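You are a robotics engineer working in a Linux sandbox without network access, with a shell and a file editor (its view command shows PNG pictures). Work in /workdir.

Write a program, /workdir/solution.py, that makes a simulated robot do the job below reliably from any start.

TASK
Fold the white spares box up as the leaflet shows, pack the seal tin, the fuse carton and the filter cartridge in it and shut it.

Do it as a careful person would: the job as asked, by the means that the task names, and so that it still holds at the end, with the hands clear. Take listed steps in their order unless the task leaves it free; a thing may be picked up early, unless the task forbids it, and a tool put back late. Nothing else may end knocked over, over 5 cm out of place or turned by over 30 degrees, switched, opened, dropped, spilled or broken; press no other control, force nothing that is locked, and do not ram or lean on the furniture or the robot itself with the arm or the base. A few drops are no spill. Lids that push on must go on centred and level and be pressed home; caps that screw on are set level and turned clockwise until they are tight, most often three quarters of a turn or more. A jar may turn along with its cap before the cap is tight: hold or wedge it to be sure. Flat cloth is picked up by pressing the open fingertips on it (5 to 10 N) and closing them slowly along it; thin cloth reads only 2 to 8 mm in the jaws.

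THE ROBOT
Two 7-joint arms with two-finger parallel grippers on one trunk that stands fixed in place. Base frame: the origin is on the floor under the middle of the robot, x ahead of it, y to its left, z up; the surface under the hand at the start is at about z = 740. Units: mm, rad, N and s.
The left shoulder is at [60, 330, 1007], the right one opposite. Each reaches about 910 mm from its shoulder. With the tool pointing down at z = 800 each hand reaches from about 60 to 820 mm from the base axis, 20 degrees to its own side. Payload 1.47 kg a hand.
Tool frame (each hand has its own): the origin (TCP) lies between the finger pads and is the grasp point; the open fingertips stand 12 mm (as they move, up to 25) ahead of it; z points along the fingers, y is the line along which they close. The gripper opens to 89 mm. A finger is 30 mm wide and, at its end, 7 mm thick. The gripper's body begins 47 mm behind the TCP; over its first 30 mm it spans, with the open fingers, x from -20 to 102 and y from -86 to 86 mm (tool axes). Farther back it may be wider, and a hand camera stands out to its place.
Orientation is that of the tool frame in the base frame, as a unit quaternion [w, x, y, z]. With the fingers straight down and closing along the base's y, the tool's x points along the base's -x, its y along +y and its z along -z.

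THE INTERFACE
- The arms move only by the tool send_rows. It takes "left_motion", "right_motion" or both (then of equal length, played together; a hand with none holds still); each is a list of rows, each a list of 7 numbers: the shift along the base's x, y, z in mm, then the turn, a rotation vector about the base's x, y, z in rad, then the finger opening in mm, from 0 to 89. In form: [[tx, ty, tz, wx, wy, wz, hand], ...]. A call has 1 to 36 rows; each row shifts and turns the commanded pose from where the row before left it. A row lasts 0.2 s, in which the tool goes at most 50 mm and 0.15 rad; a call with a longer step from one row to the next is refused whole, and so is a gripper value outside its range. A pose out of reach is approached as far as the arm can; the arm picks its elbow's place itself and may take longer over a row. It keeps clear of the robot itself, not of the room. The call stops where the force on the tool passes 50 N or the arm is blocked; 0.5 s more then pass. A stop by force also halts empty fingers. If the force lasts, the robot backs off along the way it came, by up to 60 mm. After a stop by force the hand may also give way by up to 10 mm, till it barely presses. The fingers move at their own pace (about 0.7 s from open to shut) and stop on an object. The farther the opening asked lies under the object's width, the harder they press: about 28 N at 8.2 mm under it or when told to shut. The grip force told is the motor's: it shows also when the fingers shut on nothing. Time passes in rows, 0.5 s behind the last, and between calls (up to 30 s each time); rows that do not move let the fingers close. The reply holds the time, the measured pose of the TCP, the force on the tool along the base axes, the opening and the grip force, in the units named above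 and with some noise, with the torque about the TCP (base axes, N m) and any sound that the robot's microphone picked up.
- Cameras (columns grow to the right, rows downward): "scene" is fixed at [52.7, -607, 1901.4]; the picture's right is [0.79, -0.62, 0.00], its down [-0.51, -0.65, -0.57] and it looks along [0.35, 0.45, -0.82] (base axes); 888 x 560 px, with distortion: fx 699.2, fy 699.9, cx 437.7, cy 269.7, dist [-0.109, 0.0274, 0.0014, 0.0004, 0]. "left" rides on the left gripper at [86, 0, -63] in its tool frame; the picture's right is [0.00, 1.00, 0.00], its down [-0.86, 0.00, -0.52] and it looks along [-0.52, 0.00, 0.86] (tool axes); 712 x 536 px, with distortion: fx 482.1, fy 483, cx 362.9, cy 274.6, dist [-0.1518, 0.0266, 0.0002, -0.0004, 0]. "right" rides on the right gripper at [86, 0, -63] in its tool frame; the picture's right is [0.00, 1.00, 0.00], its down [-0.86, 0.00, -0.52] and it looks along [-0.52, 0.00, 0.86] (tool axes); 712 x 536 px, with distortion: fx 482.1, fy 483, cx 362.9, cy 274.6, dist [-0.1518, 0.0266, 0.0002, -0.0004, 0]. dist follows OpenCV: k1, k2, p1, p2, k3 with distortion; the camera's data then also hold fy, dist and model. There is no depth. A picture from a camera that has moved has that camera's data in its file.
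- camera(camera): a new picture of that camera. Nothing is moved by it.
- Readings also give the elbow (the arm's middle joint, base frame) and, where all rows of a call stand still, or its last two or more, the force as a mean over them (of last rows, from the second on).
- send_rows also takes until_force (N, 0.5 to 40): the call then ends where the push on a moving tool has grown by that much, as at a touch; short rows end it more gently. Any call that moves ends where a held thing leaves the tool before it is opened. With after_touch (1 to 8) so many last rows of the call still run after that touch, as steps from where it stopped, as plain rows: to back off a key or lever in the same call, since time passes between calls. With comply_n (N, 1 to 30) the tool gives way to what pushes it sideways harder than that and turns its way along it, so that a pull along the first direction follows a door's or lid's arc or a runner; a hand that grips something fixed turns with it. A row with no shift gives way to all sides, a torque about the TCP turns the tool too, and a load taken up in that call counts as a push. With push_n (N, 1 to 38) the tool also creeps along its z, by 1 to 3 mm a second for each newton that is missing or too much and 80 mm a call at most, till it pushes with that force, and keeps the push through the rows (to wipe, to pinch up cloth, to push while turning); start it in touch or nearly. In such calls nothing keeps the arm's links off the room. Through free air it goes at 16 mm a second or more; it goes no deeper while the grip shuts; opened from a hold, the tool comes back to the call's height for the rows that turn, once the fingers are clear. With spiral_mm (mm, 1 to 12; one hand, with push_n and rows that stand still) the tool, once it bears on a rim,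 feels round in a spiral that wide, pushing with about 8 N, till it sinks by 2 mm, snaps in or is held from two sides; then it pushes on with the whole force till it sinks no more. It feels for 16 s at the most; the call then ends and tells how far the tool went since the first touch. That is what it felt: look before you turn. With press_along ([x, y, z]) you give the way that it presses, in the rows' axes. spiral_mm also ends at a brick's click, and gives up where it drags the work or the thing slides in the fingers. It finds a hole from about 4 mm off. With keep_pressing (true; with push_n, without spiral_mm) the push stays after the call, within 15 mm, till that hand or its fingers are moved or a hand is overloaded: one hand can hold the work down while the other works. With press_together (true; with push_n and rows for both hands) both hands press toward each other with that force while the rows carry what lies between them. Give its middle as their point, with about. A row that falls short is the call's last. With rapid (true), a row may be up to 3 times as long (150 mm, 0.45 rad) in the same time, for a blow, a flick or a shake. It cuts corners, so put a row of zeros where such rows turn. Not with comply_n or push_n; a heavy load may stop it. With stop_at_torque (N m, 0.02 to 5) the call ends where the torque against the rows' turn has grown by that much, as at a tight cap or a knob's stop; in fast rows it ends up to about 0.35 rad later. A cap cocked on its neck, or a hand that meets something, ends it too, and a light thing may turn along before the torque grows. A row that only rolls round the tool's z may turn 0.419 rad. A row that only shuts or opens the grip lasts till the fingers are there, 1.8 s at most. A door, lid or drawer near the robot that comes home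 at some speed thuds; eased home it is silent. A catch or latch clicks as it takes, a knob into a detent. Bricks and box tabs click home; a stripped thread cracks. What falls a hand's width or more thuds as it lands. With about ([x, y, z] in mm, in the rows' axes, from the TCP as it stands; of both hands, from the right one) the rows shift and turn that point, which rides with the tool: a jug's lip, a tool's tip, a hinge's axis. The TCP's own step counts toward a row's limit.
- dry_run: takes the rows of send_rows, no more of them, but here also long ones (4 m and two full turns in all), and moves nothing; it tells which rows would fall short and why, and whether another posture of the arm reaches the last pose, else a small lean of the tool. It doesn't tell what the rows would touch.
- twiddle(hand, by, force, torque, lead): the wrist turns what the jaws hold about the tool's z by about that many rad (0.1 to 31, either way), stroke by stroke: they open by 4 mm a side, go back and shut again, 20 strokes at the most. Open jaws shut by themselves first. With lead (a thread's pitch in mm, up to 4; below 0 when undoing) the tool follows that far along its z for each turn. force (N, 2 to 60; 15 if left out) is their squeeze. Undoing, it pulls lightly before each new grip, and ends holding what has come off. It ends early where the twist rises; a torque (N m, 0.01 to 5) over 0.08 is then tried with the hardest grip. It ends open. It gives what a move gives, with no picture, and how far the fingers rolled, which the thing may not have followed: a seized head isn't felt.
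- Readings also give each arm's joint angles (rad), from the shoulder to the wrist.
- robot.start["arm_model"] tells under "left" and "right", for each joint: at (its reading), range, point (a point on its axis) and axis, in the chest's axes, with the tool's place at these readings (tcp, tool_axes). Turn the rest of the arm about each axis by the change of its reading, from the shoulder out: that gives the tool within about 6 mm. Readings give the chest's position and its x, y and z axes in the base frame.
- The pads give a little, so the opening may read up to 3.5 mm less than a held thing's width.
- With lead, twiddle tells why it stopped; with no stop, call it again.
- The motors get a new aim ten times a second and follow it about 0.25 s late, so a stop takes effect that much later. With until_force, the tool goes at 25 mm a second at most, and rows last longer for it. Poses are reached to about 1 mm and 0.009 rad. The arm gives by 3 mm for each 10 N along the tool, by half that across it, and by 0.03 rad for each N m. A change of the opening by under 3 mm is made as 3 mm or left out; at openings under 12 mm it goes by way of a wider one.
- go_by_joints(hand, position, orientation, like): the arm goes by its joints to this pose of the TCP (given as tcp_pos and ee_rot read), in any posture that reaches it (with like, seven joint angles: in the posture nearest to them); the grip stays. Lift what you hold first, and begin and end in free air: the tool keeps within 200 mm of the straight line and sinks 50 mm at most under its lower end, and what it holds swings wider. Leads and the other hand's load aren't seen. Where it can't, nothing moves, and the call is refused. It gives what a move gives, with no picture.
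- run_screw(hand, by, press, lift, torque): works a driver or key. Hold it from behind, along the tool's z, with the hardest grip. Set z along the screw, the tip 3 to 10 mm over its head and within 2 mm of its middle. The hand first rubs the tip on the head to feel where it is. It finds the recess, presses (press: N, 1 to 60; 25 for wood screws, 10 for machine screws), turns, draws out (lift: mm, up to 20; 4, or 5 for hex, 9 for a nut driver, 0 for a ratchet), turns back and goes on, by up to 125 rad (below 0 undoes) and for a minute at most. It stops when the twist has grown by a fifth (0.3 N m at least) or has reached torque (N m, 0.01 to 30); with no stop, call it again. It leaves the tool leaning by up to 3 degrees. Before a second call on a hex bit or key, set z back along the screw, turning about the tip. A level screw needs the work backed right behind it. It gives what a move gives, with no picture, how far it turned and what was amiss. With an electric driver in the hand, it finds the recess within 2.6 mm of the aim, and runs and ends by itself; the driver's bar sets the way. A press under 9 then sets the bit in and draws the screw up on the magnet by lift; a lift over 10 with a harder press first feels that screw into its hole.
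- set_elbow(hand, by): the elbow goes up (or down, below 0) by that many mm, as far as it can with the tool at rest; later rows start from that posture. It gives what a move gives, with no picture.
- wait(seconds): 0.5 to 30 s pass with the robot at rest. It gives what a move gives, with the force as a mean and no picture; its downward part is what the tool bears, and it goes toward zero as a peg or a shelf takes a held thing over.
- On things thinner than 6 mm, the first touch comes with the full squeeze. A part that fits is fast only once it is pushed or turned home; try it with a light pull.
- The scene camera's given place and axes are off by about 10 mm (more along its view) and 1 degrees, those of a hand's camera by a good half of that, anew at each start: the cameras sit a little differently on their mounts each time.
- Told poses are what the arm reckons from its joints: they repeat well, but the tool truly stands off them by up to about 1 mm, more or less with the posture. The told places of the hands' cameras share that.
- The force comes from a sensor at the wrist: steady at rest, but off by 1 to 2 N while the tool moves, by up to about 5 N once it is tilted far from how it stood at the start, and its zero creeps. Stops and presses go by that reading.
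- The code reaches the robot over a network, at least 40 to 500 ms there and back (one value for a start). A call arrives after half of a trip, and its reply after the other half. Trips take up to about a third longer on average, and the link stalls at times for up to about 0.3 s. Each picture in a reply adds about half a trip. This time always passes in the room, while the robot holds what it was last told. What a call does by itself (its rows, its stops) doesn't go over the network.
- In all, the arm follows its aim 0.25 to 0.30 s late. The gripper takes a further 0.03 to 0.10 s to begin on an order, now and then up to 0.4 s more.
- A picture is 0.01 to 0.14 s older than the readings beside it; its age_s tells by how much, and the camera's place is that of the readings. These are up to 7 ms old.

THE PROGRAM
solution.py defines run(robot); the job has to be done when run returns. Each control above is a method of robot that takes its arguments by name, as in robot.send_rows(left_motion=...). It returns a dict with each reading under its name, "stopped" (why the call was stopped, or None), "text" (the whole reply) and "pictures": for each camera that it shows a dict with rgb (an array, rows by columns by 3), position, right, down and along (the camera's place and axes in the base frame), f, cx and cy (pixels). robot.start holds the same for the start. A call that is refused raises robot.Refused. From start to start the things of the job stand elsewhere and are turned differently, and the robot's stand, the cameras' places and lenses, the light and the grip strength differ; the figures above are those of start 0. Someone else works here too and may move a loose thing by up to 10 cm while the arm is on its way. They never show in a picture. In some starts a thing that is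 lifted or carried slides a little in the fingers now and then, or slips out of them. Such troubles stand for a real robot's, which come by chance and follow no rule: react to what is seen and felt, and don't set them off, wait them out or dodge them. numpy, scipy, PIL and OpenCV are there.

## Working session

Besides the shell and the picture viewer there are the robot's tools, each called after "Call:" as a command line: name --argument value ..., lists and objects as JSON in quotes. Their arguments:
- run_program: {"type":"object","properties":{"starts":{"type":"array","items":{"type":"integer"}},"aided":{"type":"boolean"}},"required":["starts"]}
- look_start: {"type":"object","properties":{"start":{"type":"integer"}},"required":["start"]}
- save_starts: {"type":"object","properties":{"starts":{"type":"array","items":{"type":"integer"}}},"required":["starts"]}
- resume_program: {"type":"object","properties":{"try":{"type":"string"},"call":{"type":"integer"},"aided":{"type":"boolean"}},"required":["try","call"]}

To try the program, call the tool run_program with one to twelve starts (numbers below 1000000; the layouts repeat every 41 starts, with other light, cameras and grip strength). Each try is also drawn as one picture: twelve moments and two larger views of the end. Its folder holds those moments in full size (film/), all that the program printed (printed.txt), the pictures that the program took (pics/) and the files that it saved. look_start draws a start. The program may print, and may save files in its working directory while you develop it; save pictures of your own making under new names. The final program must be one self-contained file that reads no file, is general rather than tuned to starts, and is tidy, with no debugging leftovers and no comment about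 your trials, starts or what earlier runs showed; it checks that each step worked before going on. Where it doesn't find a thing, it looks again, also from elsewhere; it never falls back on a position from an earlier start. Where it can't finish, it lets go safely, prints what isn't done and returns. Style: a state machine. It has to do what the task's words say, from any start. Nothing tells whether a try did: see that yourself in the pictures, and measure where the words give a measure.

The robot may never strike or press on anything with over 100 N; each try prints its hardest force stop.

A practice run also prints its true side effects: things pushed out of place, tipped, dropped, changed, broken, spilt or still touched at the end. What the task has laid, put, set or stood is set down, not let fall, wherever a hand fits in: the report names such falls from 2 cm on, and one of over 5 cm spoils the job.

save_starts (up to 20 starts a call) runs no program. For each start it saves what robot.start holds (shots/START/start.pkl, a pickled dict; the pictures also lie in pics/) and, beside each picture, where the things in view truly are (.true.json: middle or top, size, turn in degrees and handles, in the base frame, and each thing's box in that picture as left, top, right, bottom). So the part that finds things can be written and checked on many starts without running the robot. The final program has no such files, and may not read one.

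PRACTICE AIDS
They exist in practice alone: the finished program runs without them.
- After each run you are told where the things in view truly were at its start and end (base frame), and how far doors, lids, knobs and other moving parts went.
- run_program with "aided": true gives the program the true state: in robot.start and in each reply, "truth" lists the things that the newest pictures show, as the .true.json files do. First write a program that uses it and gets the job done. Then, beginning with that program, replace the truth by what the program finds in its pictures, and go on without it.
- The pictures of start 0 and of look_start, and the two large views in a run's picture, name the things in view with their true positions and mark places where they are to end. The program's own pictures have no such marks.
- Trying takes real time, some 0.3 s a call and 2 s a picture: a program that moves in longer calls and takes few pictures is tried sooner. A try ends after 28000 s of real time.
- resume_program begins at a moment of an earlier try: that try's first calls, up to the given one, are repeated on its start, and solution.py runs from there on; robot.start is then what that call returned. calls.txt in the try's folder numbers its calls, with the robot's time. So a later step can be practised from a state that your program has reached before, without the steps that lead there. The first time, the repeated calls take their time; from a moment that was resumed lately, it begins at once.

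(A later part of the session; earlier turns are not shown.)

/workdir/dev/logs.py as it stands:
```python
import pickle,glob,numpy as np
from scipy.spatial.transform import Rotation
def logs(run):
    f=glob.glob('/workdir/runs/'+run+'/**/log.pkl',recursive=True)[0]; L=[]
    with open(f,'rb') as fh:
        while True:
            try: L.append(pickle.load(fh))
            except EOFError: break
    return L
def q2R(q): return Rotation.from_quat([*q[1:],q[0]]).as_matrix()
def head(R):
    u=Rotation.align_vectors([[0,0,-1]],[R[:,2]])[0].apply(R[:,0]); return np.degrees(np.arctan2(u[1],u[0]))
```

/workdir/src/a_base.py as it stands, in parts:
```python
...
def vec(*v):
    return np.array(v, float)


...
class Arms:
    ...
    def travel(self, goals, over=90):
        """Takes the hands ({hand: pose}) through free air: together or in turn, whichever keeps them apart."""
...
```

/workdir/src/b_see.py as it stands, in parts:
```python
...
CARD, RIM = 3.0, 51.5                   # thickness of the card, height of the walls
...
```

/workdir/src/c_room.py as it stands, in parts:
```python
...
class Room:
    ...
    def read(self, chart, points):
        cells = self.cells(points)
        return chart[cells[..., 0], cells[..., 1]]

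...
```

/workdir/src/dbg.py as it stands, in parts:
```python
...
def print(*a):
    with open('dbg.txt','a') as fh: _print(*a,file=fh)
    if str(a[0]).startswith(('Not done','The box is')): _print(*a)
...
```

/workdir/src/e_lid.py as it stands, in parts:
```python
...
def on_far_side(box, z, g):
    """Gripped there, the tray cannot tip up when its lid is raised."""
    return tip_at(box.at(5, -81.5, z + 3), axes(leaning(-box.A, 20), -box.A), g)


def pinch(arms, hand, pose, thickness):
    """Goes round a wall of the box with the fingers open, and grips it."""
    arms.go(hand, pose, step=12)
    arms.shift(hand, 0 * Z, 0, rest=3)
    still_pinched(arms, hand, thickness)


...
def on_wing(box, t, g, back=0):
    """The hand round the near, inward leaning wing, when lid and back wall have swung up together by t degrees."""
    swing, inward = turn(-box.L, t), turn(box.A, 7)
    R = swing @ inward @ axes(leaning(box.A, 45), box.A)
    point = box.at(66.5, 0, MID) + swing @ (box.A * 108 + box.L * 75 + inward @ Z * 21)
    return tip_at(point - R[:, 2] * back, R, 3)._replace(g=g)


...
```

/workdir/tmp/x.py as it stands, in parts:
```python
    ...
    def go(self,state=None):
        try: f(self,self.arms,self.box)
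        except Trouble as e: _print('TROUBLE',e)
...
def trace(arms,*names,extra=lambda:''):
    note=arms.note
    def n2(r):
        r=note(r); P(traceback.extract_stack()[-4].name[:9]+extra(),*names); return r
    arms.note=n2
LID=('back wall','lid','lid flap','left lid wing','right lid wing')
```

```bash
cd /workdir && cat src/b_see.py src/dbg.py; cat runs/091_start543/dbg.txt
```

```text
# ---------------------------------------------------------------- the box and the spares

CARD, RIM = 3.0, 51.5                   # thickness of the card, height of the walls

# One half of the box's outline, part by part: its height, and its corners as (a, l).
HALF_OUTLINE = {
    'front': (CARD, [(-171.5, 0), (-171.5, 26), (-174.5, 28), (-174.5, 60), (-171.5, 62), (-171.5, 75), (-124.5, 78)]),
    'sides': (CARD, [(-121.6, 84), (-121.6, 119), (-103, 129), (-65, 129), (-63, 131), (63, 131), (65, 129),
                     (101.5, 129), (120.4, 119), (120.4, 84)]),
    'lid': (CARD, [(124, 84), (132, 94.5), (143, 103.7), (155, 111.2), (169, 118.5), (214.5, 118.5), (230.7, 77),
                   (235, 75), (240, 71), (279.6, 59.7), (279.6, 0)]),
    'rim': (RIM, [(-68.5, 0), (-68.5, 76), (-63, 79.5), (55, 79.5)]),
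}
FLAT = ('front', 'sides', 'lid')


def outline(parts, pitch=5):
    """Points along the outline of these parts, and the outward normals there."""
    points, normals = [], []
    for height, corners in map(HALF_OUTLINE.get, parts):
        corners = [vec(a, l, height) for a, l in corners]
        for p, q in zip(corners, corners[1:]):
            length, way = np.linalg.norm(q - p), unit(q - p)
            for s in np.arange(4, length - 3.9, pitch):
                for mirror in (vec(1, 1, 1), vec(1, -1, 1)):
                    points.append((p + way * s) * mirror)
                    normals.append(np.cross(Z, way) * mirror)
    return np.array(points), np.array(normals)


def patch(a0, a1, l0, l1, z=0, pitch=15):
    """Points that cover a level rectangle, its border included."""
    a, l = (np.linspace(u, v, int(np.ceil(abs(v - u) / pitch)) + 1) for u, v in ((a0, a1), (l0, l1)))
    return np.array([(u, v, z) for u in a for v in l])


def circle(radius, z=0, count=36):
    return np.array([(radius * cos(t), radius * sin(t), z) for t in np.arange(count) * 360 / count])


def disc(radius):
    return np.vstack([circle(radius), circle(radius * 0.7, count=24), circle(radius * 0.4, count=12)])


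# width: across the grip; body: points of its footprint; face: the corners of its coloured part;
# colour: a test of (log red/green, log blue/green); spot: its place in the box.
Spare = namedtuple('Spare', 'width round body face colour spot')
SPARES = {
    'seal tin': Spare(50, True, disc(25), circle(22.5, 20), lambda r, b: (b - r > 0.3) & (b > 0), (-14, 33)),
    'fuse carton': Spare(56, False, patch(-28, 28, -18, 18, pitch=5),
                         np.vstack([patch(-28, 28, -18, 18, z, 60) for z in (0, 20)]),
                         lambda r, b: (b < -0.45) & (abs(r - 0.1) < 0.17), (34, 0)),
    'filter cartridge': Spare(44, True, disc(22), circle(22, 20), lambda r, b: (r < -0.25) & (b < -0.05), (-14, -36)),
}
UPTURNED = {'seal tin': SPARES['seal tin']._replace(face=np.vstack([circle(25), circle(25, 20)]),
                                                    colour=lambda r, b: (abs(r) < 0.06) & (b > -0.07))}


# ---------------------------------------------------------------- seeing

WOOD = vec(0.085, 0, -0.185)            # tint of the table top
CAMERA, CAMERA_TILT = vec(86, 0, -63), 31


def tint(rgb):
    """Log of each colour against the green, which light and shade leave alone."""
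    level = np.log(rgb + 20)
    return level - level[..., 1:2]


def warmth(rgb):
    """About 0 on the white card and 1 on the wood."""
    t = tint(rgb)
    return (t[..., 0] - t[..., 2]) / (WOOD[0] - WOOD[2])


def wooden(rgb):
    return (abs(warmth(rgb) - 1.1) < 0.55) & (abs(tint(rgb)[..., 0] - WOOD[0]) < 0.08) & (rgb[..., 1] > 55)


def looking(eye, target, heading=0):
    """The pose that has the hand's camera at `eye`, looking at `target`."""
    R = axes(target - eye, turn(Z, heading) @ X) @ turn(Y, CAMERA_TILT)
    return Pose(eye - R @ CAMERA, R, 89)


def looking_down(x, y, height, heading=0, tilt=0):
    """The same, for a camera over (x, y) that looks down and by `tilt` back under its hand."""
    eye = vec(x, y, TABLE + height)
    return looking(eye, eye + leaning(turn(Z, heading) @ X, tilt), heading)


def grid(middle, half, pitch):
    """A square of level points; rows run along x and columns along y."""
    steps = np.arange(-half, half + 1e-6, pitch)
    return middle + X * steps[:, None, None] + Y * steps[None, :, None]


class Lens:
    """What has been learnt about a hand's camera: how it sits on its mount, and its colour cast."""

    def __init__(self):
        self.fix, self.gain = np.zeros(6), None


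class View:
    """A picture of a hand's camera. The first one of a lens has to show mostly table."""

    def __init__(self, picture, lens):
        self.lens = lens
        self.focal, self.centre = vec(picture['f'], picture['fy']), vec(picture['cx'], picture['cy'])
        self.dist = vec(*picture['dist'])
        self.told = vec(*picture['position']), axes(picture['along'], vec(*picture['right']))
        rgb = np.asarray(picture['rgb'], np.float32)
        if lens.gain is None:
            upper = cv2.blur(rgb, (5, 5))[:len(rgb) * 2 // 3].reshape(-1, 3)
            warm = warmth(upper)
            low, high = np.percentile(warm, [60, 85])
            lens.gain = np.exp(WOOD - np.median(tint(upper[(warm >= low) & (warm <= high)]), axis=0))
        self.rgb = np.maximum((rgb + 20) * lens.gain - 20, 0).astype(np.float32)

    def camera(self, fix=None):
        fix = self.lens.fix if fix is None else fix
        p, R = self.told
        return p + R @ fix[:3], R @ Rotation.from_rotvec(fix[3:]).as_matrix()

    def sights(self, points):
        """The ways to these points, in the camera's axes."""
        p, R = self.camera()
        local = (points - p) @ R
        return local / np.maximum(local[..., 2:], 1e-3)

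    def colours(self, points):
        """The colours in which these points show; not a number where the picture ends."""
        x, y, _ = np.moveaxis(np.clip(self.sights(points), -2, 2), -1, 0)
        k1, k2, p1, p2, k3 = self.dist
        r2 = x * x + y * y
        radial = 1 + r2 * (k1 + r2 * (k2 + r2 * k3))
        u = self.focal[0] * (x * radial + 2 * p1 * x * y + p2 * (r2 + 2 * x * x)) + self.centre[0]
        v = self.focal[1] * (y * radial + 2 * p2 * x * y + p1 * (r2 + 2 * y * y)) + self.centre[1]
        u[r2 > 1.7] = -9
        u, v = (w.reshape(len(w), -1).astype(np.float32) for w in (u, v))
        return cv2.remap(self.rgb, u, v, cv2.INTER_LINEAR, borderValue=(np.nan,) * 3).reshape(points.shape)

    def against_table(self, box, points, normals):
        """Which points of an outline have the table behind them, rather than the wall that they are the top of."""
        return (np.sum((box.local(self.camera()[0]) - points) * normals, axis=1) <= 0) | (points[:, 2] <= CARD)

    def edges(self, box, points, normals, reach):
        """Which points of an outline have an edge from card to wood within `reach`, and the sights to it."""
        steps = np.arange(-reach - 3, reach + 3.1, 0.5)
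        across = normals[:, None, None] * steps[:, None, None]
        along = np.cross(Z, normals)[:, None, None] * np.arange(-2, 3)[:, None]
        rgb = self.colours(box.world(points[:, None, None] + across + along)).mean(axis=2)
        warm, blue = warmth(rgb), rgb[..., 2]
        drop = np.nan_to_num(-gaussian_filter1d(blue, 1.5, axis=1, order=1, truncate=2.7)[:, 6:-6])
        card = (warm[:, :-12] < 0.4) & (blue[:, :-12] > 0.4 * np.median(self.rgb[::8, ::8, 2]))
        best = np.argmax(drop * (card & (warm[:, 12:] > 0.55)), axis=1)
        found = np.flatnonzero((best > 0) & (best < drop.shape[1] - 1) & self.against_table(box, points, normals))
        before, peak, after = (drop[found, best[found] + i] for i in (-1, 0, 1))
        between = np.clip((before - after) / (2 * (before - 2 * peak + after) - 1e-9), -1, 1)
        offset = steps[6:][best[found]] + 0.5 * between
        return found, self.sights(box.world(points[found] + normals[found] * offset[:, None]))

    def spares(self, spare, middle, half, floor=0):
        """All patches near `middle` that have this spare's colour and shape, as (misfit, place)."""
        pitch = 1 if half < 200 else 2
        level = grid(vec(*middle[:2], TABLE + floor + 20), half, pitch)
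        red, _, blue = np.moveaxis(tint(self.colours(level)), -1, 0)
        mask = spare.colour(red, blue).astype(np.uint8)
        for operation, size in ((cv2.MORPH_CLOSE, 3), (cv2.MORPH_OPEN, 3)):
            mask = cv2.morphologyEx(mask, operation, np.ones((size, size), np.uint8))
        eye, ways = self.camera()[0], circle(1)
        for contour in cv2.findContours(mask, cv2.RETR_EXTERNAL, cv2.CHAIN_APPROX_SIMPLE)[0]:
            if not 700 < cv2.contourArea(cv2.convexHull(contour)) * pitch ** 2 < 4500:
                continue
            rim = level[contour[:, 0, 1], contour[:, 0, 0]]
            extent, centre = (rim @ ways.T).max(axis=0) + pitch / 2, rim.mean(axis=0)
            for deg in [0] if spare.round else range(0, 180, 2):
                rays = Place(*centre[:2], deg).world(spare.face) + Z * floor - eye
                gap = extent - ((eye + rays * (centre[2] - eye[2]) / rays[:, 2:]) @ ways.T).max(axis=0)
                shift = 2 * gap @ ways / len(ways)
                yield np.sqrt(np.mean((gap - ways @ shift) ** 2)), Place(*(centre + shift)[:2], deg)


def bare(views, points):
    """The share of these points behind which some view shows the table."""
    return np.mean(np.any([wooden(view.colours(points)) for view in views], axis=0))


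def coloured(views, spare, points):
    """The largest share of these points that a view shows in this spare's colour."""
    return max(np.mean(spare.colour(*tint(view.colours(points))[:, ::2].T)) for view in views)


def shifted(view, parts, box):
    """Whether the table shows, from above and clear of the side walls, where these parts are thought to lie."""
    points, normals = outline(parts)
    inside = points - normals * 7
    rays = box.local(view.camera()[0]) - inside
    a, l, _ = abs(inside + rays * RIM / rays[:, 2:]).T
    clear = (rays[:, 2] > np.linalg.norm(rays, axis=1) * cos(55)) & ((a > 135) | (l < 65))
    return np.sum(wooden(view.colours(box.world(inside))) & clear) > 7


def match_box(views, parts, middle, half, turns):
    """The place where card inside the outline and wood outside it fit best, to some 5 mm."""
    pitch, margin = 4, 300
    points, normals = outline(parts)
    level = grid(middle + Z * points[0, 2], half + margin, pitch)
    wood = sum(np.nan_to_num(warmth(view.colours(level)).clip(0, 1) - 0.5) for view in views).astype(np.float32)
    best = -np.inf, None
    for deg in turns:
        stamp = np.zeros((2 * margin // pitch + 1,) * 2, np.float32)
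        for depth in (-12, -8, -4, 4, 8, 12):
            cells = np.rint(((points + normals * depth) @ turn(Z, deg).T + margin) / pitch).astype(int)
            np.add.at(stamp, (cells[:, 0], cells[:, 1]), np.sign(depth))
        _, score, _, (col, row) = cv2.minMaxLoc(cv2.matchTemplate(wood, stamp, cv2.TM_CCORR))
        if score > best[0]:
            best = score, Place(middle[0] - half + row * pitch, middle[1] - half + col * pitch, wrap(deg))
    return best[1]


def fit_box(views, parts, box, reaches=(10, 5, 3), lenses=()):
    """Fits the place, and the mounts of `lenses`, to the edges of these parts."""
    points, normals = outline(parts)

    def misfits(x):
        fixes = {lens: x[3 + 6 * i:9 + 6 * i] for i, lens in enumerate(lenses)}
        gaps = []
        for view, (found, sights) in zip(views, edges):
            p, R = view.camera(fixes.get(view.lens))
            rays = sights @ R.T
            hits = p + rays * (TABLE + points[found, 2:] - p[2]) / rays[:, 2:]
            gaps.append(np.sum((Place(*x[:3]).local(hits) - points[found]) * normals[found], axis=1))
        return np.concatenate(gaps)

    x = np.concatenate([[*box.o[:2], box.deg], *(lens.fix for lens in lenses)])
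    prior = np.concatenate([x[:3], np.zeros(len(x) - 3)])
    spread = np.concatenate([[30, 30, 10], *([3, 3, 5, 0.007, 0.007, 0.007] for _ in lenses)])
    for reach in reaches:
        edges = [view.edges(Place(*x[:3]), points, normals, reach) for view in views]
        x = least_squares(lambda x: np.concatenate([misfits(x), (x - prior) / spread]), x, x_scale=spread,
                          loss='soft_l1', f_scale=0.7).x
        for i, lens in enumerate(lenses):
            lens.fix = x[3 + 6 * i:9 + 6 * i]
    return Place(x[0], x[1], wrap(x[2]))


def showing(views, part, box):
    """The share of a part's outline that has an edge in some view, of what could have one."""
    points, normals = outline([part])
    could = np.any([view.against_table(box, points, normals) for view in views], axis=0).sum()
    return len({i for view in views for i in view.edges(box, points, normals, 5)[0]}) / max(could, len(points) / 2)


# ---- development aids
import pickle, sys, traceback
_print=print
def print(*a):
    with open('dbg.txt','a') as fh: _print(*a,file=fh)
    if str(a[0]).startswith(('Not done','The box is')): _print(*a)
_calls=[0]; _prev=[]; TRUTH={}
def spy(robot):
    class S:
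        start=robot.start; Refused=robot.Refused
        def __getattr__(s,n):
            f=getattr(robot,n)
            def g(**kw):
                r=f(**kw); _calls[0]+=1
                st=[fr.name for fr in traceback.extract_stack()[:-1] if fr.filename.endswith('solution.py') and fr.name not in('run','send','follow','go','w','<lambda>','<listcomp>','note')]
                d={k:v for k,v in r.items() if k not in('pictures','text')}; d['stack']=st; d['box']=numbers(JOB.box) if JOB.box else None
                with open('log.pkl','ab') as fh: pickle.dump((_calls[0],n,kw,d),fh)
                for t in r.get('truth',[]): TRUTH[t['name']]=t
                if r.get('heard'): print('   heard #%d'%_calls[0],r['heard'],st[-2:])
                why=r.get('stopped')
                if why and 'as much as was asked' not in why and 'left the tool' not in why: print('   STOP #%d'%_calls[0],why[:90],st[-3:])
                return r
            return g
    return S()
def ang(T):
    s=['%s=%.0f'%(''.join(w[0] for w in n.split()[3:]).upper() if len(n.split())>4 else n.split()[3],t['now']) for n,t in sorted(T.items()) if 'now' in t and abs(t['now'])>=1 and n.startswith('white')]
    b=T.get('white spares box')
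    if b: s+=['@%.0f,%.0f,%.0f'%(*b['centre'][:2],wrap(b['yaw']+90))]+(['TILT%s'%b['tilt']] if b['tilt'] else [])
    return s
def _wrap(name):
    f=getattr(Job,name)
    def w(self):
        try: nxt=f(self)
        except Trouble: nxt='!'; raise
        finally:
            a=ang(TRUTH); e=''
            b=TRUTH.get('white spares box')
            if b and self.box and name.startswith(('inspect','survey')): e='err %.0f,%.0f,%.1f'%(*(self.box.o[:2]-b['centre'][:2]),wrap(self.box.deg-b['yaw']-90))
            print('%s #%d t%.0f %s'%(name,_calls[0],self.arms.read['time_s'],e),' '.join(x for x in a if x not in _prev)); _prev[:]=a
            with open('state_%03d.pkl'%_calls[0],'wb') as fh: pickle.dump(dict(lens={h:(l.fix,l.gain) for h,l in self.lenses.items()},box=self.box and numbers(self.box),spares={n:numbers(p) for n,p in self.spares.items()},undone=self.undone,fallen=self.fallen,folded=self.folded,floor=self.arms.floor,heard=self.arms.heard),fh)
            if name=='survey' and self.room:
                with open('room.pkl','wb') as fh: pickle.dump((np.packbits(self.room.open),self.room.edge,{n:numbers(p) for n,p in self.spares.items()}),fh)
        return nxt
    setattr(Job,name,w)
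for _n in Job.STATES: _wrap(_n)
def run(robot):
    global JOB
    JOB=Job(spy(robot)); JOB.run()
survey #13 t28 err -1,-1,0.3 @529,168,-16
plan #13 t28  
drag #26 t48  @505,129,-5
inspect_tray #31 t53 err -0,-1,0.5 
plan #31 t53  
drag #43 t70  @495,121,-1
inspect_tray #48 t75 err -0,-1,-0.1 
plan #48 t75  
raise_sides #80 t134  LBE=-10 LFE=-10 LS=77 RBE=-6 RFE=-7 RS=76 @496,122,-1
inspect_tray #87 t143 err -1,-0,-0.2 @496,121,-1
plan #87 t143  
fold_ears #120 t211  LBE=79 LFE=80 LS=78 RBE=83 RFE=81 RS=77
inspect_tray #127 t223 err -0,-1,-0.2 LFE=79 @494,121,-1
plan #127 t223  
raise_front #152 t267  FW=40 IW=9 LFE=80 LS=75 RS=75 WT=35 @496,121,-1
inspect_tray #158 t275 err 0,-0,-0.3 FW=39 @494,121,-1
plan #158 t275  
   heard #177 click, click ['press_tabs', 'shift']
roll_front #179 t320  FW=89 IW=91 LFE=90 LS=90 RFE=90 RS=89 WT=88 @493,120,-1
inspect_tray #184 t329 err 1,-0,-0.1 
pack #196 t350  
pack #210 t370  @493,121,-1
pack #222 t393  
pack #222 t393  
turn_tray #229 t411  IW=92 WT=87 @465,22,90
inspect_lid #234 t416 err -0,1,0.1 
crease #275 t497  LLW=101 LS=89 LF=51 RLW=98 @467,23,90
inspect_lid #282 t509 err 0,1,0.2 @466,22,90
raise_lid #292 t530  BW=6 FW=90 IW=94 LLW=96 lid=10 RS=90 WT=85 @467,23,90
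inspect_lid #297 t536 err -1,1,0.4 
close_lid #305 t560  BW=91 FW=91 IW=92 LBE=116 LFE=91 lid=9 RBE=117 WT=87 @475,18,90 TILT29
Trouble in close_lid: the lid is caught on something
inspect_shut #317 t576 err -0,-0,0.6 BW=45 FW=89 IW=90 LBE=86 LFE=90 lid=35 LF=50 RBE=87 RS=89 WT=89 @464,-70,90
Trouble in inspect_shut: the box is not where it was left
inspect_shut #327 t588 err -1,-1,0.5 RBE=86
close_lid #337 t614  BW=84 LBE=89 lid=66 LF=46 RBE=89
tuck_lid #352 t640  BW=87 IW=91 lid=87 LF=91 RLW=97 @464,-72,91
inspect_shut #358 t649 err -0,-1,-0.5 
catch_lid #360 t655  
tuck_lid #373 t677  WT=88 @464,-75,90
inspect_shut #379 t686 err 0,-0,0.4 
catch_lid #381 t692  
tuck_lid #394 t714  IW=92 @465,-81,91
inspect_shut #400 t724 err -0,-1,-0.4 
Giving up at catch_lid.
Not done: shutting the lid.
```

```bash
cd /workdir && python dev/log.py 091_start543 282 312 | cut -c1-330; cat dev/log.py; ls runs/091_start543 runs/091_start543/film
```

```text
283 t514 raise_lid.travel |l 212,69,60 f=0,0,0 w30.4 |r 5,-82,72 f=0,-1,0 w32.4   | 
284 t515 raise_lid.pinch |r 5,-81,34 f=0,-0,0 w32.4   | 
285 t517 pinch.shift |r 5,-81,34 f=0,-0,-0 w3.2   | cart@466,57,13 cart@503,8,13
286 t518 swing_lid.pinch |l 175,73,23 f=0,0,0 w30.4   | 
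287 t520 pinch.shift |l 175,73,23 f=1,2,0 w2.9   | LLW=97 RS=90 @467,22,90 tin@434,9,13 cart@467,57,13 cart@504,7,13
288 t525 raise_lid.swing_lid |l 154,73,70 f=1,1,-1 w3.2   | BW=15 FW=90 IW=94 LLW=96 lid=14 RS=91 WT=85 @468,23,90 TILT2 tin@435,9,16 cart@468,58,17 cart@505,8,15
289 t526 unpinch.shift |l 154,72,70 f=0,-0,-0 w30.8   | BW=5 lid=10 RS=90 @466,23,90 TILT1 tin@434,10,14 cart@466,59,16 cart@503,9,14
290 t528 unpinch.shift |l 173,67,127 f=0,-0,0 w30.8   | @466,24,90 cart@467,59,16 cart@504,9,14
291 t529 unpinch.shift |r 5,-82,34 f=0,-0,0 w30.8   | BW=6 @467,23,90 tin@434,10,13 cart@467,59,13 cart@504,8,13
292 t530 unpinch.shift |r 5,-81,74 f=-0,-0,-0 w30.8   | 
293 t534 look.travel |l 201,35,347 f=-1,-1,-0 w88.7 |r -31,36,347 f=1,-0,-0 w88.4   | 
294 t536 look.settle |l 201,35,347 f=-1,-1,-0 w88.7   | 
295 t536 look.settle |r -31,35,347 f=1,-0,0 w88.4   | 
298 t541 bring_lid_over.travel |l 273,0,66 f=-0,-0,0 w0.0 |r -72,-0,72 f=0,-0,0 w39.6   | 
299 t542 hold.shift |r -72,-1,60 f=0,-0,0 w39.6   | 
300 t543 hold.press |r -71,-2,52 f=-1,5,16 w41.6   | cart@504,9,13
301 t544 hold.press |r -72,-1,52 f=1,0,13 w40.3   | 
302 t550 close_lid.bring_lid_over |l 107,0,143 f=1,-1,1 w0.0   | LFE=91 lid=72 @468,20,90 tin@435,7,13 cart@468,56,13 cart@505,5,13
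303 t553 close_lid.bring_lid_over |l 128,0,10 f=0,-0,-1 w0.0   | BW=13 lid=58 cart@505,6,13
304 t556 close_lid.bring_lid_over |l 78,-4,41 f=12,2,15 w0.0   | BW=60 IW=102 LBE=87 lid=51 RBE=87 RFE=91 WT=77 @472,8,91 tin@440,-6,13 cart@472,42,13 cart@509,-6,13
305 t560 close_lid.bring_lid_over |l 33,-8,101 f=34,6,27 w0.0   | BW=91 FW=91 IW=92 LBE=116 lid=9 RBE=117 RFE=90 WT=87 @475,18,90 TILT29 tin@442,-16,27 cart@477,15,45 cart@513,-20,26
306 t561 let_go.shift |l 33,-8,101 f=33,5,26 w0.0   | IW=91 LBE=117 WT=89 @475,17,90 tin@442,-17,27 cart@478,15,45 cart@513,-21,26
307 t562 let_go.release |r -72,-1,56 f=0,-0,0 w39.6 STOP  | BW=55 FW=89 IW=90 LBE=87 lid=33 LF=50 RBE=87 RS=89 @464,-70,90 tin@430,-104,13 cart@465,-68,13 cart@505,-106,13
308 t564 let_go.release |r -86,-11,65 f=0,-0,0 w39.6   | BW=54 lid=34
309 t565 let_go.shift |r -85,-11,74 f=1,-0,-0 w39.6   | 
310 t570 back_off.travel |l 397,87,359 f=-1,-1,-0 w88.7 |r -443,92,360 f=1,-0,0 w88.7   | 
311 t571 back_off.settle |l 396,86,359 f=-1,-1,-0 w88.7   | 
312 t572 back_off.settle |r -443,92,358 f=1,-0,0 w88.7   | 
# dev/log.py RUN a b : the calls a..b of a run
import sys; sys.path.insert(0,'/workdir/dev')
from logs import *
def wrap(d): return (d+180)%360-180
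def ang(T):
    s=['%s=%.0f'%(''.join(w[0] for w in n.split()[3:]).upper() if len(n.split())>4 else n.split()[3],t['now']) for n,t in sorted(T.items()) if 'now' in t and abs(t['now'])>=1 and n.startswith('white')]
    b=T.get('white spares box')
    if b: s+=['@%.0f,%.0f,%.0f'%(*b['centre'][:2],wrap(b['yaw']+90))]+(['TILT%s'%b['tilt']] if b['tilt'] else [])
    s+=['%s@%.0f,%.0f,%.0f'%(n.split()[1][:4],*t['centre'][:2],t['centre'][2]-740) for n,t in T.items() if n in('seal tin','fuse carton','filter cartridge')]
    return s
if __name__=='__main__':
  T={}; prev=[]; a,b=int(sys.argv[2]),int(sys.argv[3])
  for n,name,kw,r in logs(sys.argv[1]):
    for t in r.get('truth',[]): T[t['name']]=t
    now=ang(T)
    if a<=n<=b and name!='camera':
        bx=r['box']; R=Rotation.from_euler('z',bx[2] if bx is not None else 0,degrees=True).as_matrix(); o=np.array([*bx[:2],740]) if bx is not None else 0
        s='%d t%.0f %s'%(n,r['time_s'],'.'.join(r['stack'][-2:]))
        for h in('left','right'):
            if h+'_motion' in kw or kw.get('hand')==h:
                w=r[h+'_width']; tip=r[h+'_tcp_pos']+q2R(r[h+'_ee_rot'])[:,2]*np.interp(w,[0,10,30,50,70,89],[24.6,25,24.9,22.8,19,12.1])
                s+=' |%s %s f=%s w%.1f'%(h[0],','.join('%.0f'%v for v in (tip-o)@R),','.join('%.0f'%v for v in np.array(r[h+'_wrist_force'])@R),w)
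        print(s,'STOP' if r.get('stopped') else '',r.get('heard',''),'|',' '.join(w for w in now if w not in prev))
    if name!='camera' or not a<=n<=b: prev=now
runs/091_start543:
calls.txt
dbg.txt
film
film.png
log.pkl
pics
printed.txt
room.pkl
solution.py
state_013.pkl
state_026.pkl
state_031.pkl
state_043.pkl
state_048.pkl
state_080.pkl
state_087.pkl
state_120.pkl
state_127.pkl
state_152.pkl
state_158.pkl
state_179.pkl
state_184.pkl
state_196.pkl
state_210.pkl
state_222.pkl
state_229.pkl
state_234.pkl
state_275.pkl
state_282.pkl
state_292.pkl
state_297.pkl
state_305.pkl
state_317.pkl
state_327.pkl
state_337.pkl
state_352.pkl
state_358.pkl
state_360.pkl
state_373.pkl
state_379.pkl
state_381.pkl
state_394.pkl
state_400.pkl

runs/091_start543/film:
00_0s.png
01_28s.png
02_64s.png
03_85s.png
04_126s.png
05_160s.png
06_230s.png
07_291s.png
08_408s.png
09_503s.png
10_661s.png
11_730s.png
```

```bash
cd /workdir && cat dev/logs.py; cat > dev/back.py <<'E'
# dev/back.py NNN... : back wall and lid angles through raise_lid / close_lid
import sys,glob,os; sys.path.insert(0,'/workdir/dev')
from logs import *
for pat in sys.argv[1:]:
  for d in sorted(glob.glob('/workdir/runs/%s_*'%pat)):
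    T={}; s=''
    for n,name,kw,r in logs(os.path.basename(d)):
        for t in r.get('truth',[]): T[t['name']]=t
        st=r['stack']
        if name=='camera': continue
        if st and (st[-1] in('swing_lid','bring_lid_over') or ('raise_lid' in st and 'unpinch' in st and 'right_motion' in kw and len(kw['right_motion'])>2)):
            bw=[t['now'] for k,t in T.items() if k.endswith('back wall')]; l=[t['now'] for k,t in T.items() if k.endswith('box lid')]
            s+=' %s %.0f/%.0f'%(st[-1][0],bw[0],l[0])
    print(os.path.basename(d),s)
E
python dev/back.py 088 090 091
```

```text
import pickle,glob,numpy as np
from scipy.spatial.transform import Rotation
def logs(run):
    f=glob.glob('/workdir/runs/'+run+'/**/log.pkl',recursive=True)[0]; L=[]
    with open(f,'rb') as fh:
        while True:
            try: L.append(pickle.load(fh))
            except EOFError: break
    return L
def q2R(q): return Rotation.from_quat([*q[1:],q[0]]).as_matrix()
def head(R):
    u=Rotation.align_vectors([[0,0,-1]],[R[:,2]])[0].apply(R[:,0]); return np.degrees(np.arctan2(u[1],u[0]))
088_start1  s 0/0 s 0/0 s 27/0 s 20/0 s 20/0 b 20/9 b 50/4 b 88/1 b 90/57 b 90/57
088_start14  s 0/0 s 0/-0 s 27/0 s 19/0 s 19/0 b 19/9 b 49/4 b 87/1 b 90/56 b 90/56
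088_start15  s 0/-0 s 0/0 s 26/1 s 19/1 s 19/1 b 19/11 b 48/6 b 87/3 b 90/57 b 90/57
088_start26  s 0/-0 s 0/0 s 27/0 s 19/-0 s 19/-0 b 19/9 b 50/4 b 90/1 b 90/57 b 90/58
088_start27  s 0/-0 s 0/-0 s 26/2 s 19/2 s 19/2 b 19/19 b 45/12 b 87/8 b 90/57 b 90/56
088_start28  s 0/-0 s 0/-0 s 17/17 s 12/13 s 12/13 b 47/36 b 28/20 b 78/16 b 43/15
088_start29  s 0/0 s 0/-0 s 27/-0 s 19/-0 s 19/-0 b 19/9 b 49/4 b 87/1 b 90/57 b 90/56
088_start65  s 0/-0 s 0/-0 s 28/-1 s 20/-1 s 20/-1 b 20/9 b 50/4 b 90/1 b 90/58 b 90/58
090_start17  s 23/4 s 16/5 b 16/34 b 36/26 b 85/18 b 90/56 b 90/55
090_start28  s 26/1 s 18/-0 b 18/9 b 49/4 b 88/1 b 90/56 b 90/56
090_start29  s 26/1 s 18/-0 b 18/9 b 48/4 b 84/1 b 90/56 b 90/54
090_start43  s 22/4 s 15/6 b 15/64 b 29/39 b 88/30 b 90/57 b 90/57
090_start46  s 23/4 s 16/5 b 16/33 b 28/39 b 86/23 b 90/57 b 90/56
090_start60  s 26/2 s 19/0 b 19/10 b 39/19 b 85/16 b 90/54 b 90/53
090_start62  s 26/2 s 18/-0 b 18/9 b 49/4 b 85/1 b 90/57 b 90/56
090_start65  s 26/1 s 19/-0 b 19/9 b 49/4 b 85/1 b 90/56 b 90/56
091_start123  s 23/4 s 16/4 b 16/18 b 44/12 b 85/8 b 90/55 b 90/55
091_start130  s 24/3 s 17/3 b 17/23 b 43/16 b 87/11 b 90/56 b 90/56
091_start170  s 25/2 s 18/-0 b 18/9 b 49/4 b 85/1 b 90/56 b 90/55
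091_start208  s 26/1 s 18/1 b 18/11 b 48/5 b 85/2 b 90/57 b 90/57
091_start258  s 27/-0 s 19/-0 b 19/9 b 49/4 b 88/1 b 90/57 b 90/56
091_start296  s 27/0 s 19/-0 b 19/9 b 49/4 b 86/1 b 90/58 b 90/57
091_start339  s 26/1 s 18/-0 b 18/9 b 40/19 b 86/17 b 90/56 b 90/56
091_start385  s 23/4 s 16/6 b 16/50 b 32/34 b 88/25 b 90/56 b 90/56
091_start430  s 25/2 s 18/-0 b 18/9 b 48/4 b 86/1 b 90/57 b 90/57
091_start473  s 26/2 s 18/2 b 18/28 b 35/29 b 86/22 b 90/57 b 90/57
091_start505  s 26/2 s 18/2 b 18/11 b 48/5 b 86/3 b 90/56 b 90/55
091_start543  s 15/14 s 6/10 b 6/72 b 13/58 b 60/51 b 91/9 b 45/38 b 45/36 b 88/35 b 89/60 b 84/66
```

```bash
cd /workdir && cat > tmp/g.py <<'E'
import sys,glob,os; sys.path.insert(0,'/workdir/dev')
from logs import *
for pat in sys.argv[1:]:
  for d in sorted(glob.glob('/workdir/runs/%s_*'%pat)):
    T={}; s=''
    for n,name,kw,r in logs(os.path.basename(d)):
        for t in r.get('truth',[]): T[t['name']]=t
        st=r['stack']
        if name=='camera': continue
        if st and st[-1]=='swing_lid':
            bw=[t['now'] for k,t in T.items() if k.endswith('back wall')]; l=[t['now'] for k,t in T.items() if k.endswith('box lid')]
            b=T['white spares box']
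            s+=' %.0f/%.0f gl %.1f gr %.1f w %.1f %.1f tilt %s c %s box %s fl %s fr %s ml %s mr %s'%(bw[0],l[0],r['left_gripper_force'],r['right_gripper_force'],r['left_width'],r['right_width'],b['tilt'],np.round(b['centre'],1),np.round(r['box'],1),r['left_wrist_force'],r['right_wrist_force'],r['left_moment'],r['right_moment'])
    print(os.path.basename(d),s)
E
python tmp/g.py 090 091; cat tmp/x.py; cat dev/res.py; cat dev/mk.sh
```

```text
090_start17  23/4 gl 24.7 gr 25.4 w 2.9 2.9 tilt 0 c [469.  21. 742.] box [468.4  24.3  90.2] fl [-2.8, 1.5, -0.6] fr [2.1, -1.7, 0.1] ml [0.06, -0.01, 0.04] mr [-0.19, -0.14, -0.11]
090_start28  26/1 gl 18.4 gr 18.1 w 3.2 3.2 tilt 0 c [505.  22. 742.] box [504.9  22.2  89.9] fl [-2.0, 1.0, 1.0] fr [1.5, -1.4, -0.4] ml [-0.04, -0.01, 0.03] mr [-0.02, 0.01, -0.12]
090_start29  26/1 gl 25.0 gr 25.2 w 2.8 2.8 tilt 0 c [466.  21. 742.] box [465.4  22.4  90.3] fl [-2.3, 1.8, 0.1] fr [2.0, -1.9, 0.2] ml [0.04, 0.04, -0.02] mr [-0.09, -0.05, 0.01]
090_start43  22/4 gl 18.4 gr 17.9 w 3.3 2.7 tilt 1 c [465.  21. 743.] box [463.6  21.4  89.7] fl [-1.2, 1.9, -1.2] fr [1.2, -2.1, 1.6] ml [0.05, 0.1, -0.02] mr [-0.18, -0.08, -0.03]
090_start46  23/4 gl 20.8 gr 20.4 w 2.9 2.9 tilt 1 c [466.  -9. 742.] box [465.8  -6.   89. ] fl [0.9, -0.1, -1.3] fr [-0.4, -1.0, 2.5] ml [0.01, 0.07, -0.03] mr [0.0, 0.01, 0.01]
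090_start60  26/2 gl 25.1 gr 24.2 w 2.7 2.7 tilt 0 c [505.  19. 742.] box [503.4  22.4  90.2] fl [-2.5, 2.0, 0.2] fr [2.0, -2.3, 0.9] ml [0.05, 0.11, 0.0] mr [-0.05, -0.03, -0.02]
090_start62  26/2 gl 24.9 gr 24.8 w 2.9 2.9 tilt 0 c [458. -20. 742.] box [456.8 -18.6  90.6] fl [-2.5, 0.9, 0.9] fr [0.8, -0.9, 0.0] ml [0.03, 0.1, -0.07] mr [-0.15, -0.31, -0.18]
090_start65  26/1 gl 24.8 gr 24.8 w 3.0 3.0 tilt 0 c [470.  22. 742.] box [469.5  22.7  89.8] fl [-1.7, 1.8, 1.6] fr [2.2, -1.7, 0.0] ml [-0.02, 0.19, -0.03] mr [-0.03, -0.04, -0.07]
091_start123  23/4 gl 18.0 gr 17.8 w 2.8 3.2 tilt 0 c [469.  23. 742.] box [468.7  25.7  90.6] fl [-2.0, 1.0, -0.7] fr [1.8, -1.2, 0.9] ml [0.11, 0.15, -0.06] mr [-0.07, -0.11, -0.16]
091_start130  24/3 gl 24.5 gr 24.5 w 2.9 2.9 tilt 0 c [468.  22. 742.] box [466.9  23.5  90.2] fl [-3.1, 0.9, 0.0] fr [4.1, -2.4, 0.8] ml [0.09, 0.04, -0.04] mr [0.01, 0.1, -0.07]
091_start170  25/2 gl 19.0 gr 19.4 w 3.1 2.9 tilt 0 c [467. -10. 742.] box [465.2  -6.2  90.4] fl [-2.3, 0.8, 1.2] fr [2.3, -2.4, 0.3] ml [0.07, 0.08, 0.01] mr [-0.02, -0.02, -0.03]
091_start208  26/1 gl 24.2 gr 23.8 w 2.7 2.7 tilt 0 c [506.  21. 742.] box [504.9  23.6  90.6] fl [-2.6, 0.7, -0.7] fr [1.3, -1.6, 0.5] ml [0.07, 0.08, -0.1] mr [-0.05, -0.19, -0.17]
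091_start258  27/-0 gl 20.4 gr 20.4 w 2.6 2.6 tilt 0 c [449. -10. 742.] box [448.9  -9.4  89.9] fl [-3.0, 2.7, 1.6] fr [3.1, -1.3, -0.3] ml [0.02, 0.15, -0.11] mr [-0.1, -0.06, -0.11]
091_start296  27/0 gl 24.8 gr 24.3 w 2.9 3.2 tilt 0 c [502. -61. 742.] box [501.9 -61.3  90.1] fl [-1.2, 1.2, -0.6] fr [2.8, -1.8, -1.2] ml [0.03, 0.15, -0.05] mr [-0.03, -0.02, -0.11]
091_start339  26/1 gl 25.3 gr 24.8 w 2.7 2.7 tilt 0 c [506. -62. 742.] box [505.2 -58.1  90.3] fl [-2.7, 0.8, 1.1] fr [2.5, -2.7, -0.3] ml [0.17, -0.02, 0.03] mr [-0.05, 0.06, 0.0]
091_start385  23/4 gl 25.2 gr 24.8 w 2.7 3.2 tilt 1 c [469.  20. 742.] box [468.6  22.2  90.3] fl [-1.1, 0.2, -0.6] fr [1.2, -1.7, 4.5] ml [0.15, 0.06, -0.06] mr [-0.24, -0.12, -0.01]
091_start430  25/2 gl 24.8 gr 25.0 w 2.9 3.2 tilt 0 c [465.  21. 742.] box [465.4  23.4  89.7] fl [-2.3, 1.3, 0.2] fr [0.9, 0.5, -1.4] ml [0.08, 0.12, -0.03] mr [-0.26, -0.26, -0.19]
091_start473  26/2 gl 20.3 gr 19.6 w 3.3 2.7 tilt 0 c [466.  21. 741.] box [465.4  23.5  90. ] fl [-2.5, 1.3, 0.5] fr [1.4, -2.0, 1.2] ml [0.13, 0.02, 0.02] mr [-0.13, -0.05, -0.05]
091_start505  26/2 gl 24.7 gr 25.1 w 2.9 2.9 tilt 0 c [468. -60. 741.] box [467.6 -57.9  90.3] fl [-2.9, 1.6, 0.9] fr [1.4, -3.0, -0.3] ml [0.1, 0.02, 0.05] mr [0.08, -0.2, -0.09]
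091_start543  15/14 gl 17.5 gr 17.7 w 3.2 2.9 tilt 2 c [468.  23. 744.] box [466.4  22.9  90.2] fl [-1.4, 1.3, -0.6] fr [2.2, -1.5, 2.6] ml [0.11, 0.05, 0.02] mr [-0.2, -0.01, -0.02]
def P(tag,*names):
    names=names or ('front wall','wall top','inner wall')
    a=JOB.arms; b=JOB.box
    s=' '.join('%s=%.1f'%(''.join(w[0] for w in n.split()).upper(),TRUTH['white spares box '+n]['now']) for n in names if 'white spares box '+n in TRUTH)
    t=TRUTH['white spares box']
    for h in HANDS: s+=' |%s %s f=%s w%.1f'%(h[0],','.join('%.1f'%v for v in b.local(tip_of(a.pose(h)))),','.join('%.0f'%v for v in a.force(h)@b.R),a.width(h))
    print('#%d'%_calls[0],tag,s,'box %.1f,%.1f,%.1f'%(*b.local(vec(*t['centre']))[:2],wrap(t['yaw']+90-b.deg)),'tilt',t['tilt'],a.read.get('heard','')); a.read.pop('heard',0)
def foot():
    F,W,I=(TRUTH['white spares box '+p]['now'] for p in('front wall','wall top','inner wall'))
    return 'foot %.2f %.2f'%(-66.5-51.5*cos(F)+7*sin(F+W-90)+52*sin(270-F-W-I),1.5+51.5*sin(F)+7*cos(F+W-90)-52*cos(270-F-W-I))
def only(f):
    def go(self,state=None):
        try: f(self,self.arms,self.box)
        except Trouble as e: _print('TROUBLE',e)
    Job.run=go
def trace(arms,*names,extra=lambda:''):
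    note=arms.note
    def n2(r):
        r=note(r); P(traceback.extract_stack()[-4].name[:9]+extra(),*names); return r
    arms.note=n2
LID=('back wall','lid','lid flap','left lid wing','right lid wing')
# dev/res.py RUN CALL STATE [python lines run on job] : builds a solution.py that resumes RUN after CALL in STATE
import sys,base64,zlib,os,subprocess
exec(open('/workdir/dev/rv.py').read())
run,n,st=sys.argv[1],int(sys.argv[2]),sys.argv[3]
S=state(run,n); f='/workdir/runs/%s/room.pkl'%run
if os.path.exists(f): R=pickle.load(open(f,'rb'))
else:
    s0=state(run,13); r=Room(views(run,*[c[0] for c in cams(run) if c[0]<=13]),Place(*s0['box'])); R=(np.packbits(r.open),r.edge,s0['spares'])
def plain(x):
    if isinstance(x,dict): return {k:plain(v) for k,v in x.items()}
    if isinstance(x,(list,tuple)): return [plain(v) for v in x]
    if isinstance(x,np.ndarray): return x.tolist()
    if isinstance(x,np.generic): return x.item()
    return x
blob=base64.b64encode(zlib.compress(bytes(R[0]))).decode()
open('/workdir/tmp/resume.py','w').write('''
import base64,zlib
def run(robot):
    global JOB
    job=JOB=Job(spy(robot)); S=%r; R=%r
    for h,(fix,gain) in S['lens'].items(): job.lenses[h].fix,job.lenses[h].gain=vec(*fix),vec(*gain)
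    job.box=Place(*S['box']); job.spares={n:Place(*p) for n,p in S['spares'].items()}; job.undone=S['undone']
    job.folded=S.get('folded',{}); job.arms.floor=S.get('floor',{'left':1.5,'right':1.5}); job.visits['turn_tray']=int(abs(job.box.deg-90)<20 and 'packing the spares' not in job.undone)
    job.arms.heard=S.get('heard','click' if 'folding the box' not in job.undone else '')
    r=job.room=Room.__new__(Room); r.level=grid(vec(560,0,TABLE),720,4); r.edge=R[0]
    r.open=np.unpackbits(np.frombuffer(zlib.decompress(base64.b64decode(%r)),np.uint8))[:361*361].reshape(361,361)>0
    r.measure({n:Place(*p) for n,p in R[1].items()})
    with open('room.pkl','wb') as fh: pickle.dump((np.packbits(r.open),r.edge,R[1]),fh)
    %s
    job.run(%r)
'''%(plain(S),plain(R[1:]),blob,'; '.join(sys.argv[4:]) or 'pass',st))
subprocess.run(['/workdir/dev/mk.sh','tmp/resume.py',*os.environ.get('X','').split()])
#!/bin/bash
# dev/mk.sh [clean | extra files]
cd /workdir
if [ "$1" = clean ]; then cat src/[a-f]_*.py > solution.py; else cat src/[a-f]_*.py src/dbg.py "$@" > solution.py; fi
python -m py_compile solution.py
```

```bash
cd /workdir && cat > tmp/e.py <<'E'
@only
def e(self,arms,box):
    arms.travel({'right': on_far_side(box, 70, 32), 'left': on_wing(box, 0, 30, 55)}, over=100)
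    pinch(arms, 'right', on_far_side(box, 31, 32), CARD)
    pinch(arms, 'left', on_wing(box, 0, 30), CARD)
    trace(arms,*LID,extra=lambda:' z%.1f ml%s mr%s'%(TRUTH['white spares box']['centre'][2]-740,np.round(vec(*arms.read['left_moment'])@box.R,2),np.round(vec(*arms.read['right_moment'])@box.R,2)))
    for t in (10, 20, 30, 40, 50, 58, 64, 55, 45, 35, 27):
        arms.go('left', on_wing(box, t, 0), step=12, swing=0.1)
E
X="tmp/x.py tmp/e.py" python dev/res.py 091_start543 282 raise_lid
```

```text
(no output)
```

Call:
resume_program --try "091_start543" --call 282 --aided true

```text
start 543: the program ran to its end; ended at 531 s after 16 calls; force stops 0; side effects: spares box left dust is still touched; spares box right side is still touched; picture: runs/092_start543/film.png
truly, at the start (base frame, mm): white spares box middle [529.0, 168.0, 741.0], turned -106.0 degrees; seal tin middle [564.0, -178.0, 750.0], turned 144.0 degrees; white spares box inside top [530.0, 168.0, 743.0], turned -106.0 degrees; fuse carton middle [544.0, -95.0, 750.0], turned -138.0 degrees; filter cartridge middle [660.0, -138.0, 750.0], turned 131.0 degrees; white spares box wall top middle [412.0, 201.0, 741.0], turned to -0.0 degrees (shut 90.0, open 0.0); white spares box inner wall middle [385.0, 209.0, 741.0], turned to -0.0 degrees (shut 90.0, open 0.0); white spares box front wall middle [440.0, 193.0, 741.0], turned to -0.0 degrees (shut 90.0, open 0.0); white spares box left front ear middle [469.0, 296.0, 741.0], turned to -0.0 degrees (shut 90.0, open 0.0); white spares box right front ear middle [410.0, 90.0, 741.0], turned to -0.0 degrees (shut 90.0, open 0.0); white spares box left side middle [558.0, 271.0, 741.0], turned to -0.0 degrees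 (shut 90.0, open 0.0); white spares box right side middle [499.0, 65.0, 741.0], turned to -0.0 degrees (shut 90.0, open 0.0); worn seal middle [472.0, 388.0, 745.0], turned 90.0 degrees; white spares box back wall middle [617.0, 143.0, 741.0], turned to -0.0 degrees (shut 90.0, open 0.0); knurled piston nut middle [542.0, 513.0, 872.0], turned -90.0 degrees; white spares box right back ear middle [588.0, 40.0, 741.0], turned to 0.0 degrees (shut 90.0, open 0.0)
truly, at the end (base frame, mm): white spares box middle [467.0, 22.0, 742.0], turned 0.0 degrees; seal tin middle [434.0, 9.0, 753.0], turned -126.0 degrees; white spares box inside top [467.0, 24.0, 743.0], turned 0.0 degrees; fuse carton middle [467.0, 58.0, 754.0], turned 0.0 degrees; filter cartridge middle [504.0, 8.0, 753.0], turned -69.0 degrees; white spares box left lid wing middle [392.0, 184.0, 811.0], turned to 97.6 degrees (shut 90.0, open 0.0); white spares box right side middle [548.0, 22.0, 767.0], turned to 90.6 degrees (shut 90.0, open 0.0); white spares box right front ear middle [519.0, -41.0, 767.0], turned to 89.6 degrees (shut 90.0, open 0.0); white spares box right back ear middle [520.0, 88.0, 767.0], turned to 85.4 degrees (shut 90.0, open 0.0); white spares box lid middle [467.0, 190.0, 793.0], turned to 2.6 degrees (shut 90.0, open 0.0); white spares box lid flap middle [467.0, 248.0, 842.0], turned to 51.2 degrees (shut 90.0, open 0.0); white spares box wall top middle [467.0, -42.0, 793.0], turned to 86.4 degrees (shut 90.0, open 0.0); white spares box inner wall middle [467.0, -38.0, 768.0], turned to 92.8 degrees (shut 90.0, open 0.0); white spares box front wall middle [467.0, -45.0, 767.0], turned to 89.4 degrees (shut 90.0, open 0.0); white spares box left back ear middle [413.0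, 89.0, 768.0], turned to 81.8 degrees (shut 90.0, open 0.0); white spares box back wall middle [467.0, 112.0, 753.0], turned to 24.8 degrees (shut 90.0, open 0.0)
truly, parts that move: white spares box wall top turns from 90 (shut) to 0 (open) degrees: -0 at the start, -0 to 97.6 on the way, 86.4 at the end; white spares box inner wall turns from 90 (shut) to 0 (open) degrees: -0 at the start, -0 to 110.2 on the way, 92.8 at the end; white spares box front wall turns from 90 (shut) to 0 (open) degrees: -0 at the start, -0.1 to 90.5 on the way, 89.4 at the end; white spares box left front ear turns from 90 (shut) to 0 (open) degrees: -0 at the start, -26.8 to 152.8 on the way, 89.6 at the end; white spares box right front ear turns from 90 (shut) to 0 (open) degrees: -0 at the start, -20.3 to 155.7 on the way, 89.6 at the end; white spares box left side turns from 90 (shut) to 0 (open) degrees: -0 at the start, -0 to 146.8 on the way, 89.4 at the end; white spares box right side turns from 90 (shut) to 0 (open) degrees: -0 at the start, -0.1 to 144.5 on the way, 90.6 at the end; white spares box back wall turns from 90 (shut) to 0 (open) degrees: -0 at the start, -0.5 to 48.5 on the way, 24.8 at the end
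```

```bash
cd /workdir && cat runs/092_start543/dbg.txt
```

```text
#6 go z2.0 ml[ 0.08 -0.08 -0.1 ] mr[ 0.06 -0.06 -0.02] BW=7.8 L=2.2 LF=51.2 LLW=97.2 RLW=98.4 |l 169.1,72.9,40.1 f=2,2,-1 w2.9 |r 4.7,-81.7,35.3 f=-1,-2,0 w3.2 box -0.9,-0.6,-0.2 tilt 0 
#7 go z4.0 ml[ 0.14 -0.15 -0.18] mr[ 0.07 -0.09  0.1 ] BW=13.2 L=6.5 LF=51.2 LLW=96.3 RLW=98.4 |l 161.0,73.6,57.1 f=2,2,-2 w3.2 |r 4.7,-81.9,35.7 f=-1,-3,0 w2.9 box -1.9,-0.6,-0.2 tilt 1 
#8 go z5.0 ml[ 0.18 -0.19 -0.09] mr[ 0.14 -0.09  0.15] BW=19.7 L=9.9 LF=51.2 LLW=95.9 RLW=98.4 |l 150.0,73.5,72.4 f=4,3,-2 w2.9 |r 3.2,-82.4,35.6 f=-3,-3,2 w3.2 box -2.9,-0.6,0.8 tilt 2 
#9 go z6.0 ml[ 0.21 -0.32 -0.07] mr[ 0.19 -0.03  0.36] BW=22.8 L=16.5 LF=51.2 LLW=95.2 RLW=98.4 |l 137.4,74.6,84.4 f=5,3,-2 w2.9 |r 3.1,-83.1,36.1 f=-4,-4,3 w3.6 box -3.9,-0.6,0.8 tilt 3 
#10 go z8.0 ml[ 0.33 -0.38 -0.06] mr[ 0.17 -0.    0.52] BW=26.4 L=23.0 LF=51.2 LLW=94.6 RLW=98.4 |l 122.6,75.3,95.0 f=6,3,-2 w3.2 |r 2.3,-83.5,36.8 f=-5,-4,4 w4.0 box -5.9,-0.6,1.8 tilt 3 
#11 go z3.0 ml[ 0.17 -0.27  0.04] mr[-0.04  0.27  0.3 ] BW=47.8 L=10.0 LF=51.2 LLW=96.4 RLW=98.4 |l 107.5,74.0,103.6 f=4,2,-0 w2.9 |r 3.3,-82.5,35.6 f=-3,-3,2 w3.2 box -2.9,-1.6,0.8 tilt 1 
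#12 go z3.0 ml[ 0.13 -0.24  0.09] mr[-0.1   0.36  0.25] BW=47.8 L=8.7 LF=51.2 LLW=96.8 RLW=98.4 |l 96.1,73.6,107.2 f=4,2,0 w3.2 |r 3.4,-82.5,35.3 f=-3,-3,2 w3.2 box -2.9,-1.6,0.8 tilt 1 
#13 go z3.0 ml[ 0.2  -0.14 -0.01] mr[-0.03  0.14  0.18] BW=48.5 L=6.4 LF=51.2 LLW=96.9 RLW=98.4 |l 111.9,73.4,101.4 f=2,2,-1 w2.9 |r 3.5,-82.4,35.3 f=-3,-3,2 w3.2 box -2.9,-1.6,0.8 tilt 1 
#14 go z3.0 ml[ 0.18 -0.16 -0.02] mr[-0.04  0.15  0.07] BW=40.1 L=4.7 LF=51.2 LLW=97.1 RLW=98.4 |l 128.7,72.7,92.4 f=2,2,-0 w2.9 |r 3.8,-82.3,35.2 f=-2,-3,1 w3.2 box -1.9,-1.6,-0.2 tilt 1 
#15 go z2.0 ml[ 0.16 -0.13 -0.08] mr[-0.02  0.1   0.02] BW=31.7 L=3.6 LF=51.2 LLW=97.1 RLW=98.4 |l 143.0,73.1,80.9 f=2,2,-1 w2.9 |r 4.3,-81.7,35.2 f=-2,-3,1 w3.2 box -0.9,-0.6,-0.2 tilt 1 
#16 go z2.0 ml[ 0.17 -0.17 -0.09] mr[-0.04  0.1  -0.02] BW=24.8 L=2.6 LF=51.2 LLW=97.6 RLW=98.4 |l 153.5,73.1,69.1 f=1,2,-0 w2.9 |r 4.7,-81.2,35.0 f=-1,-2,1 w2.9 box -0.9,-0.6,-0.2 tilt 0 
```

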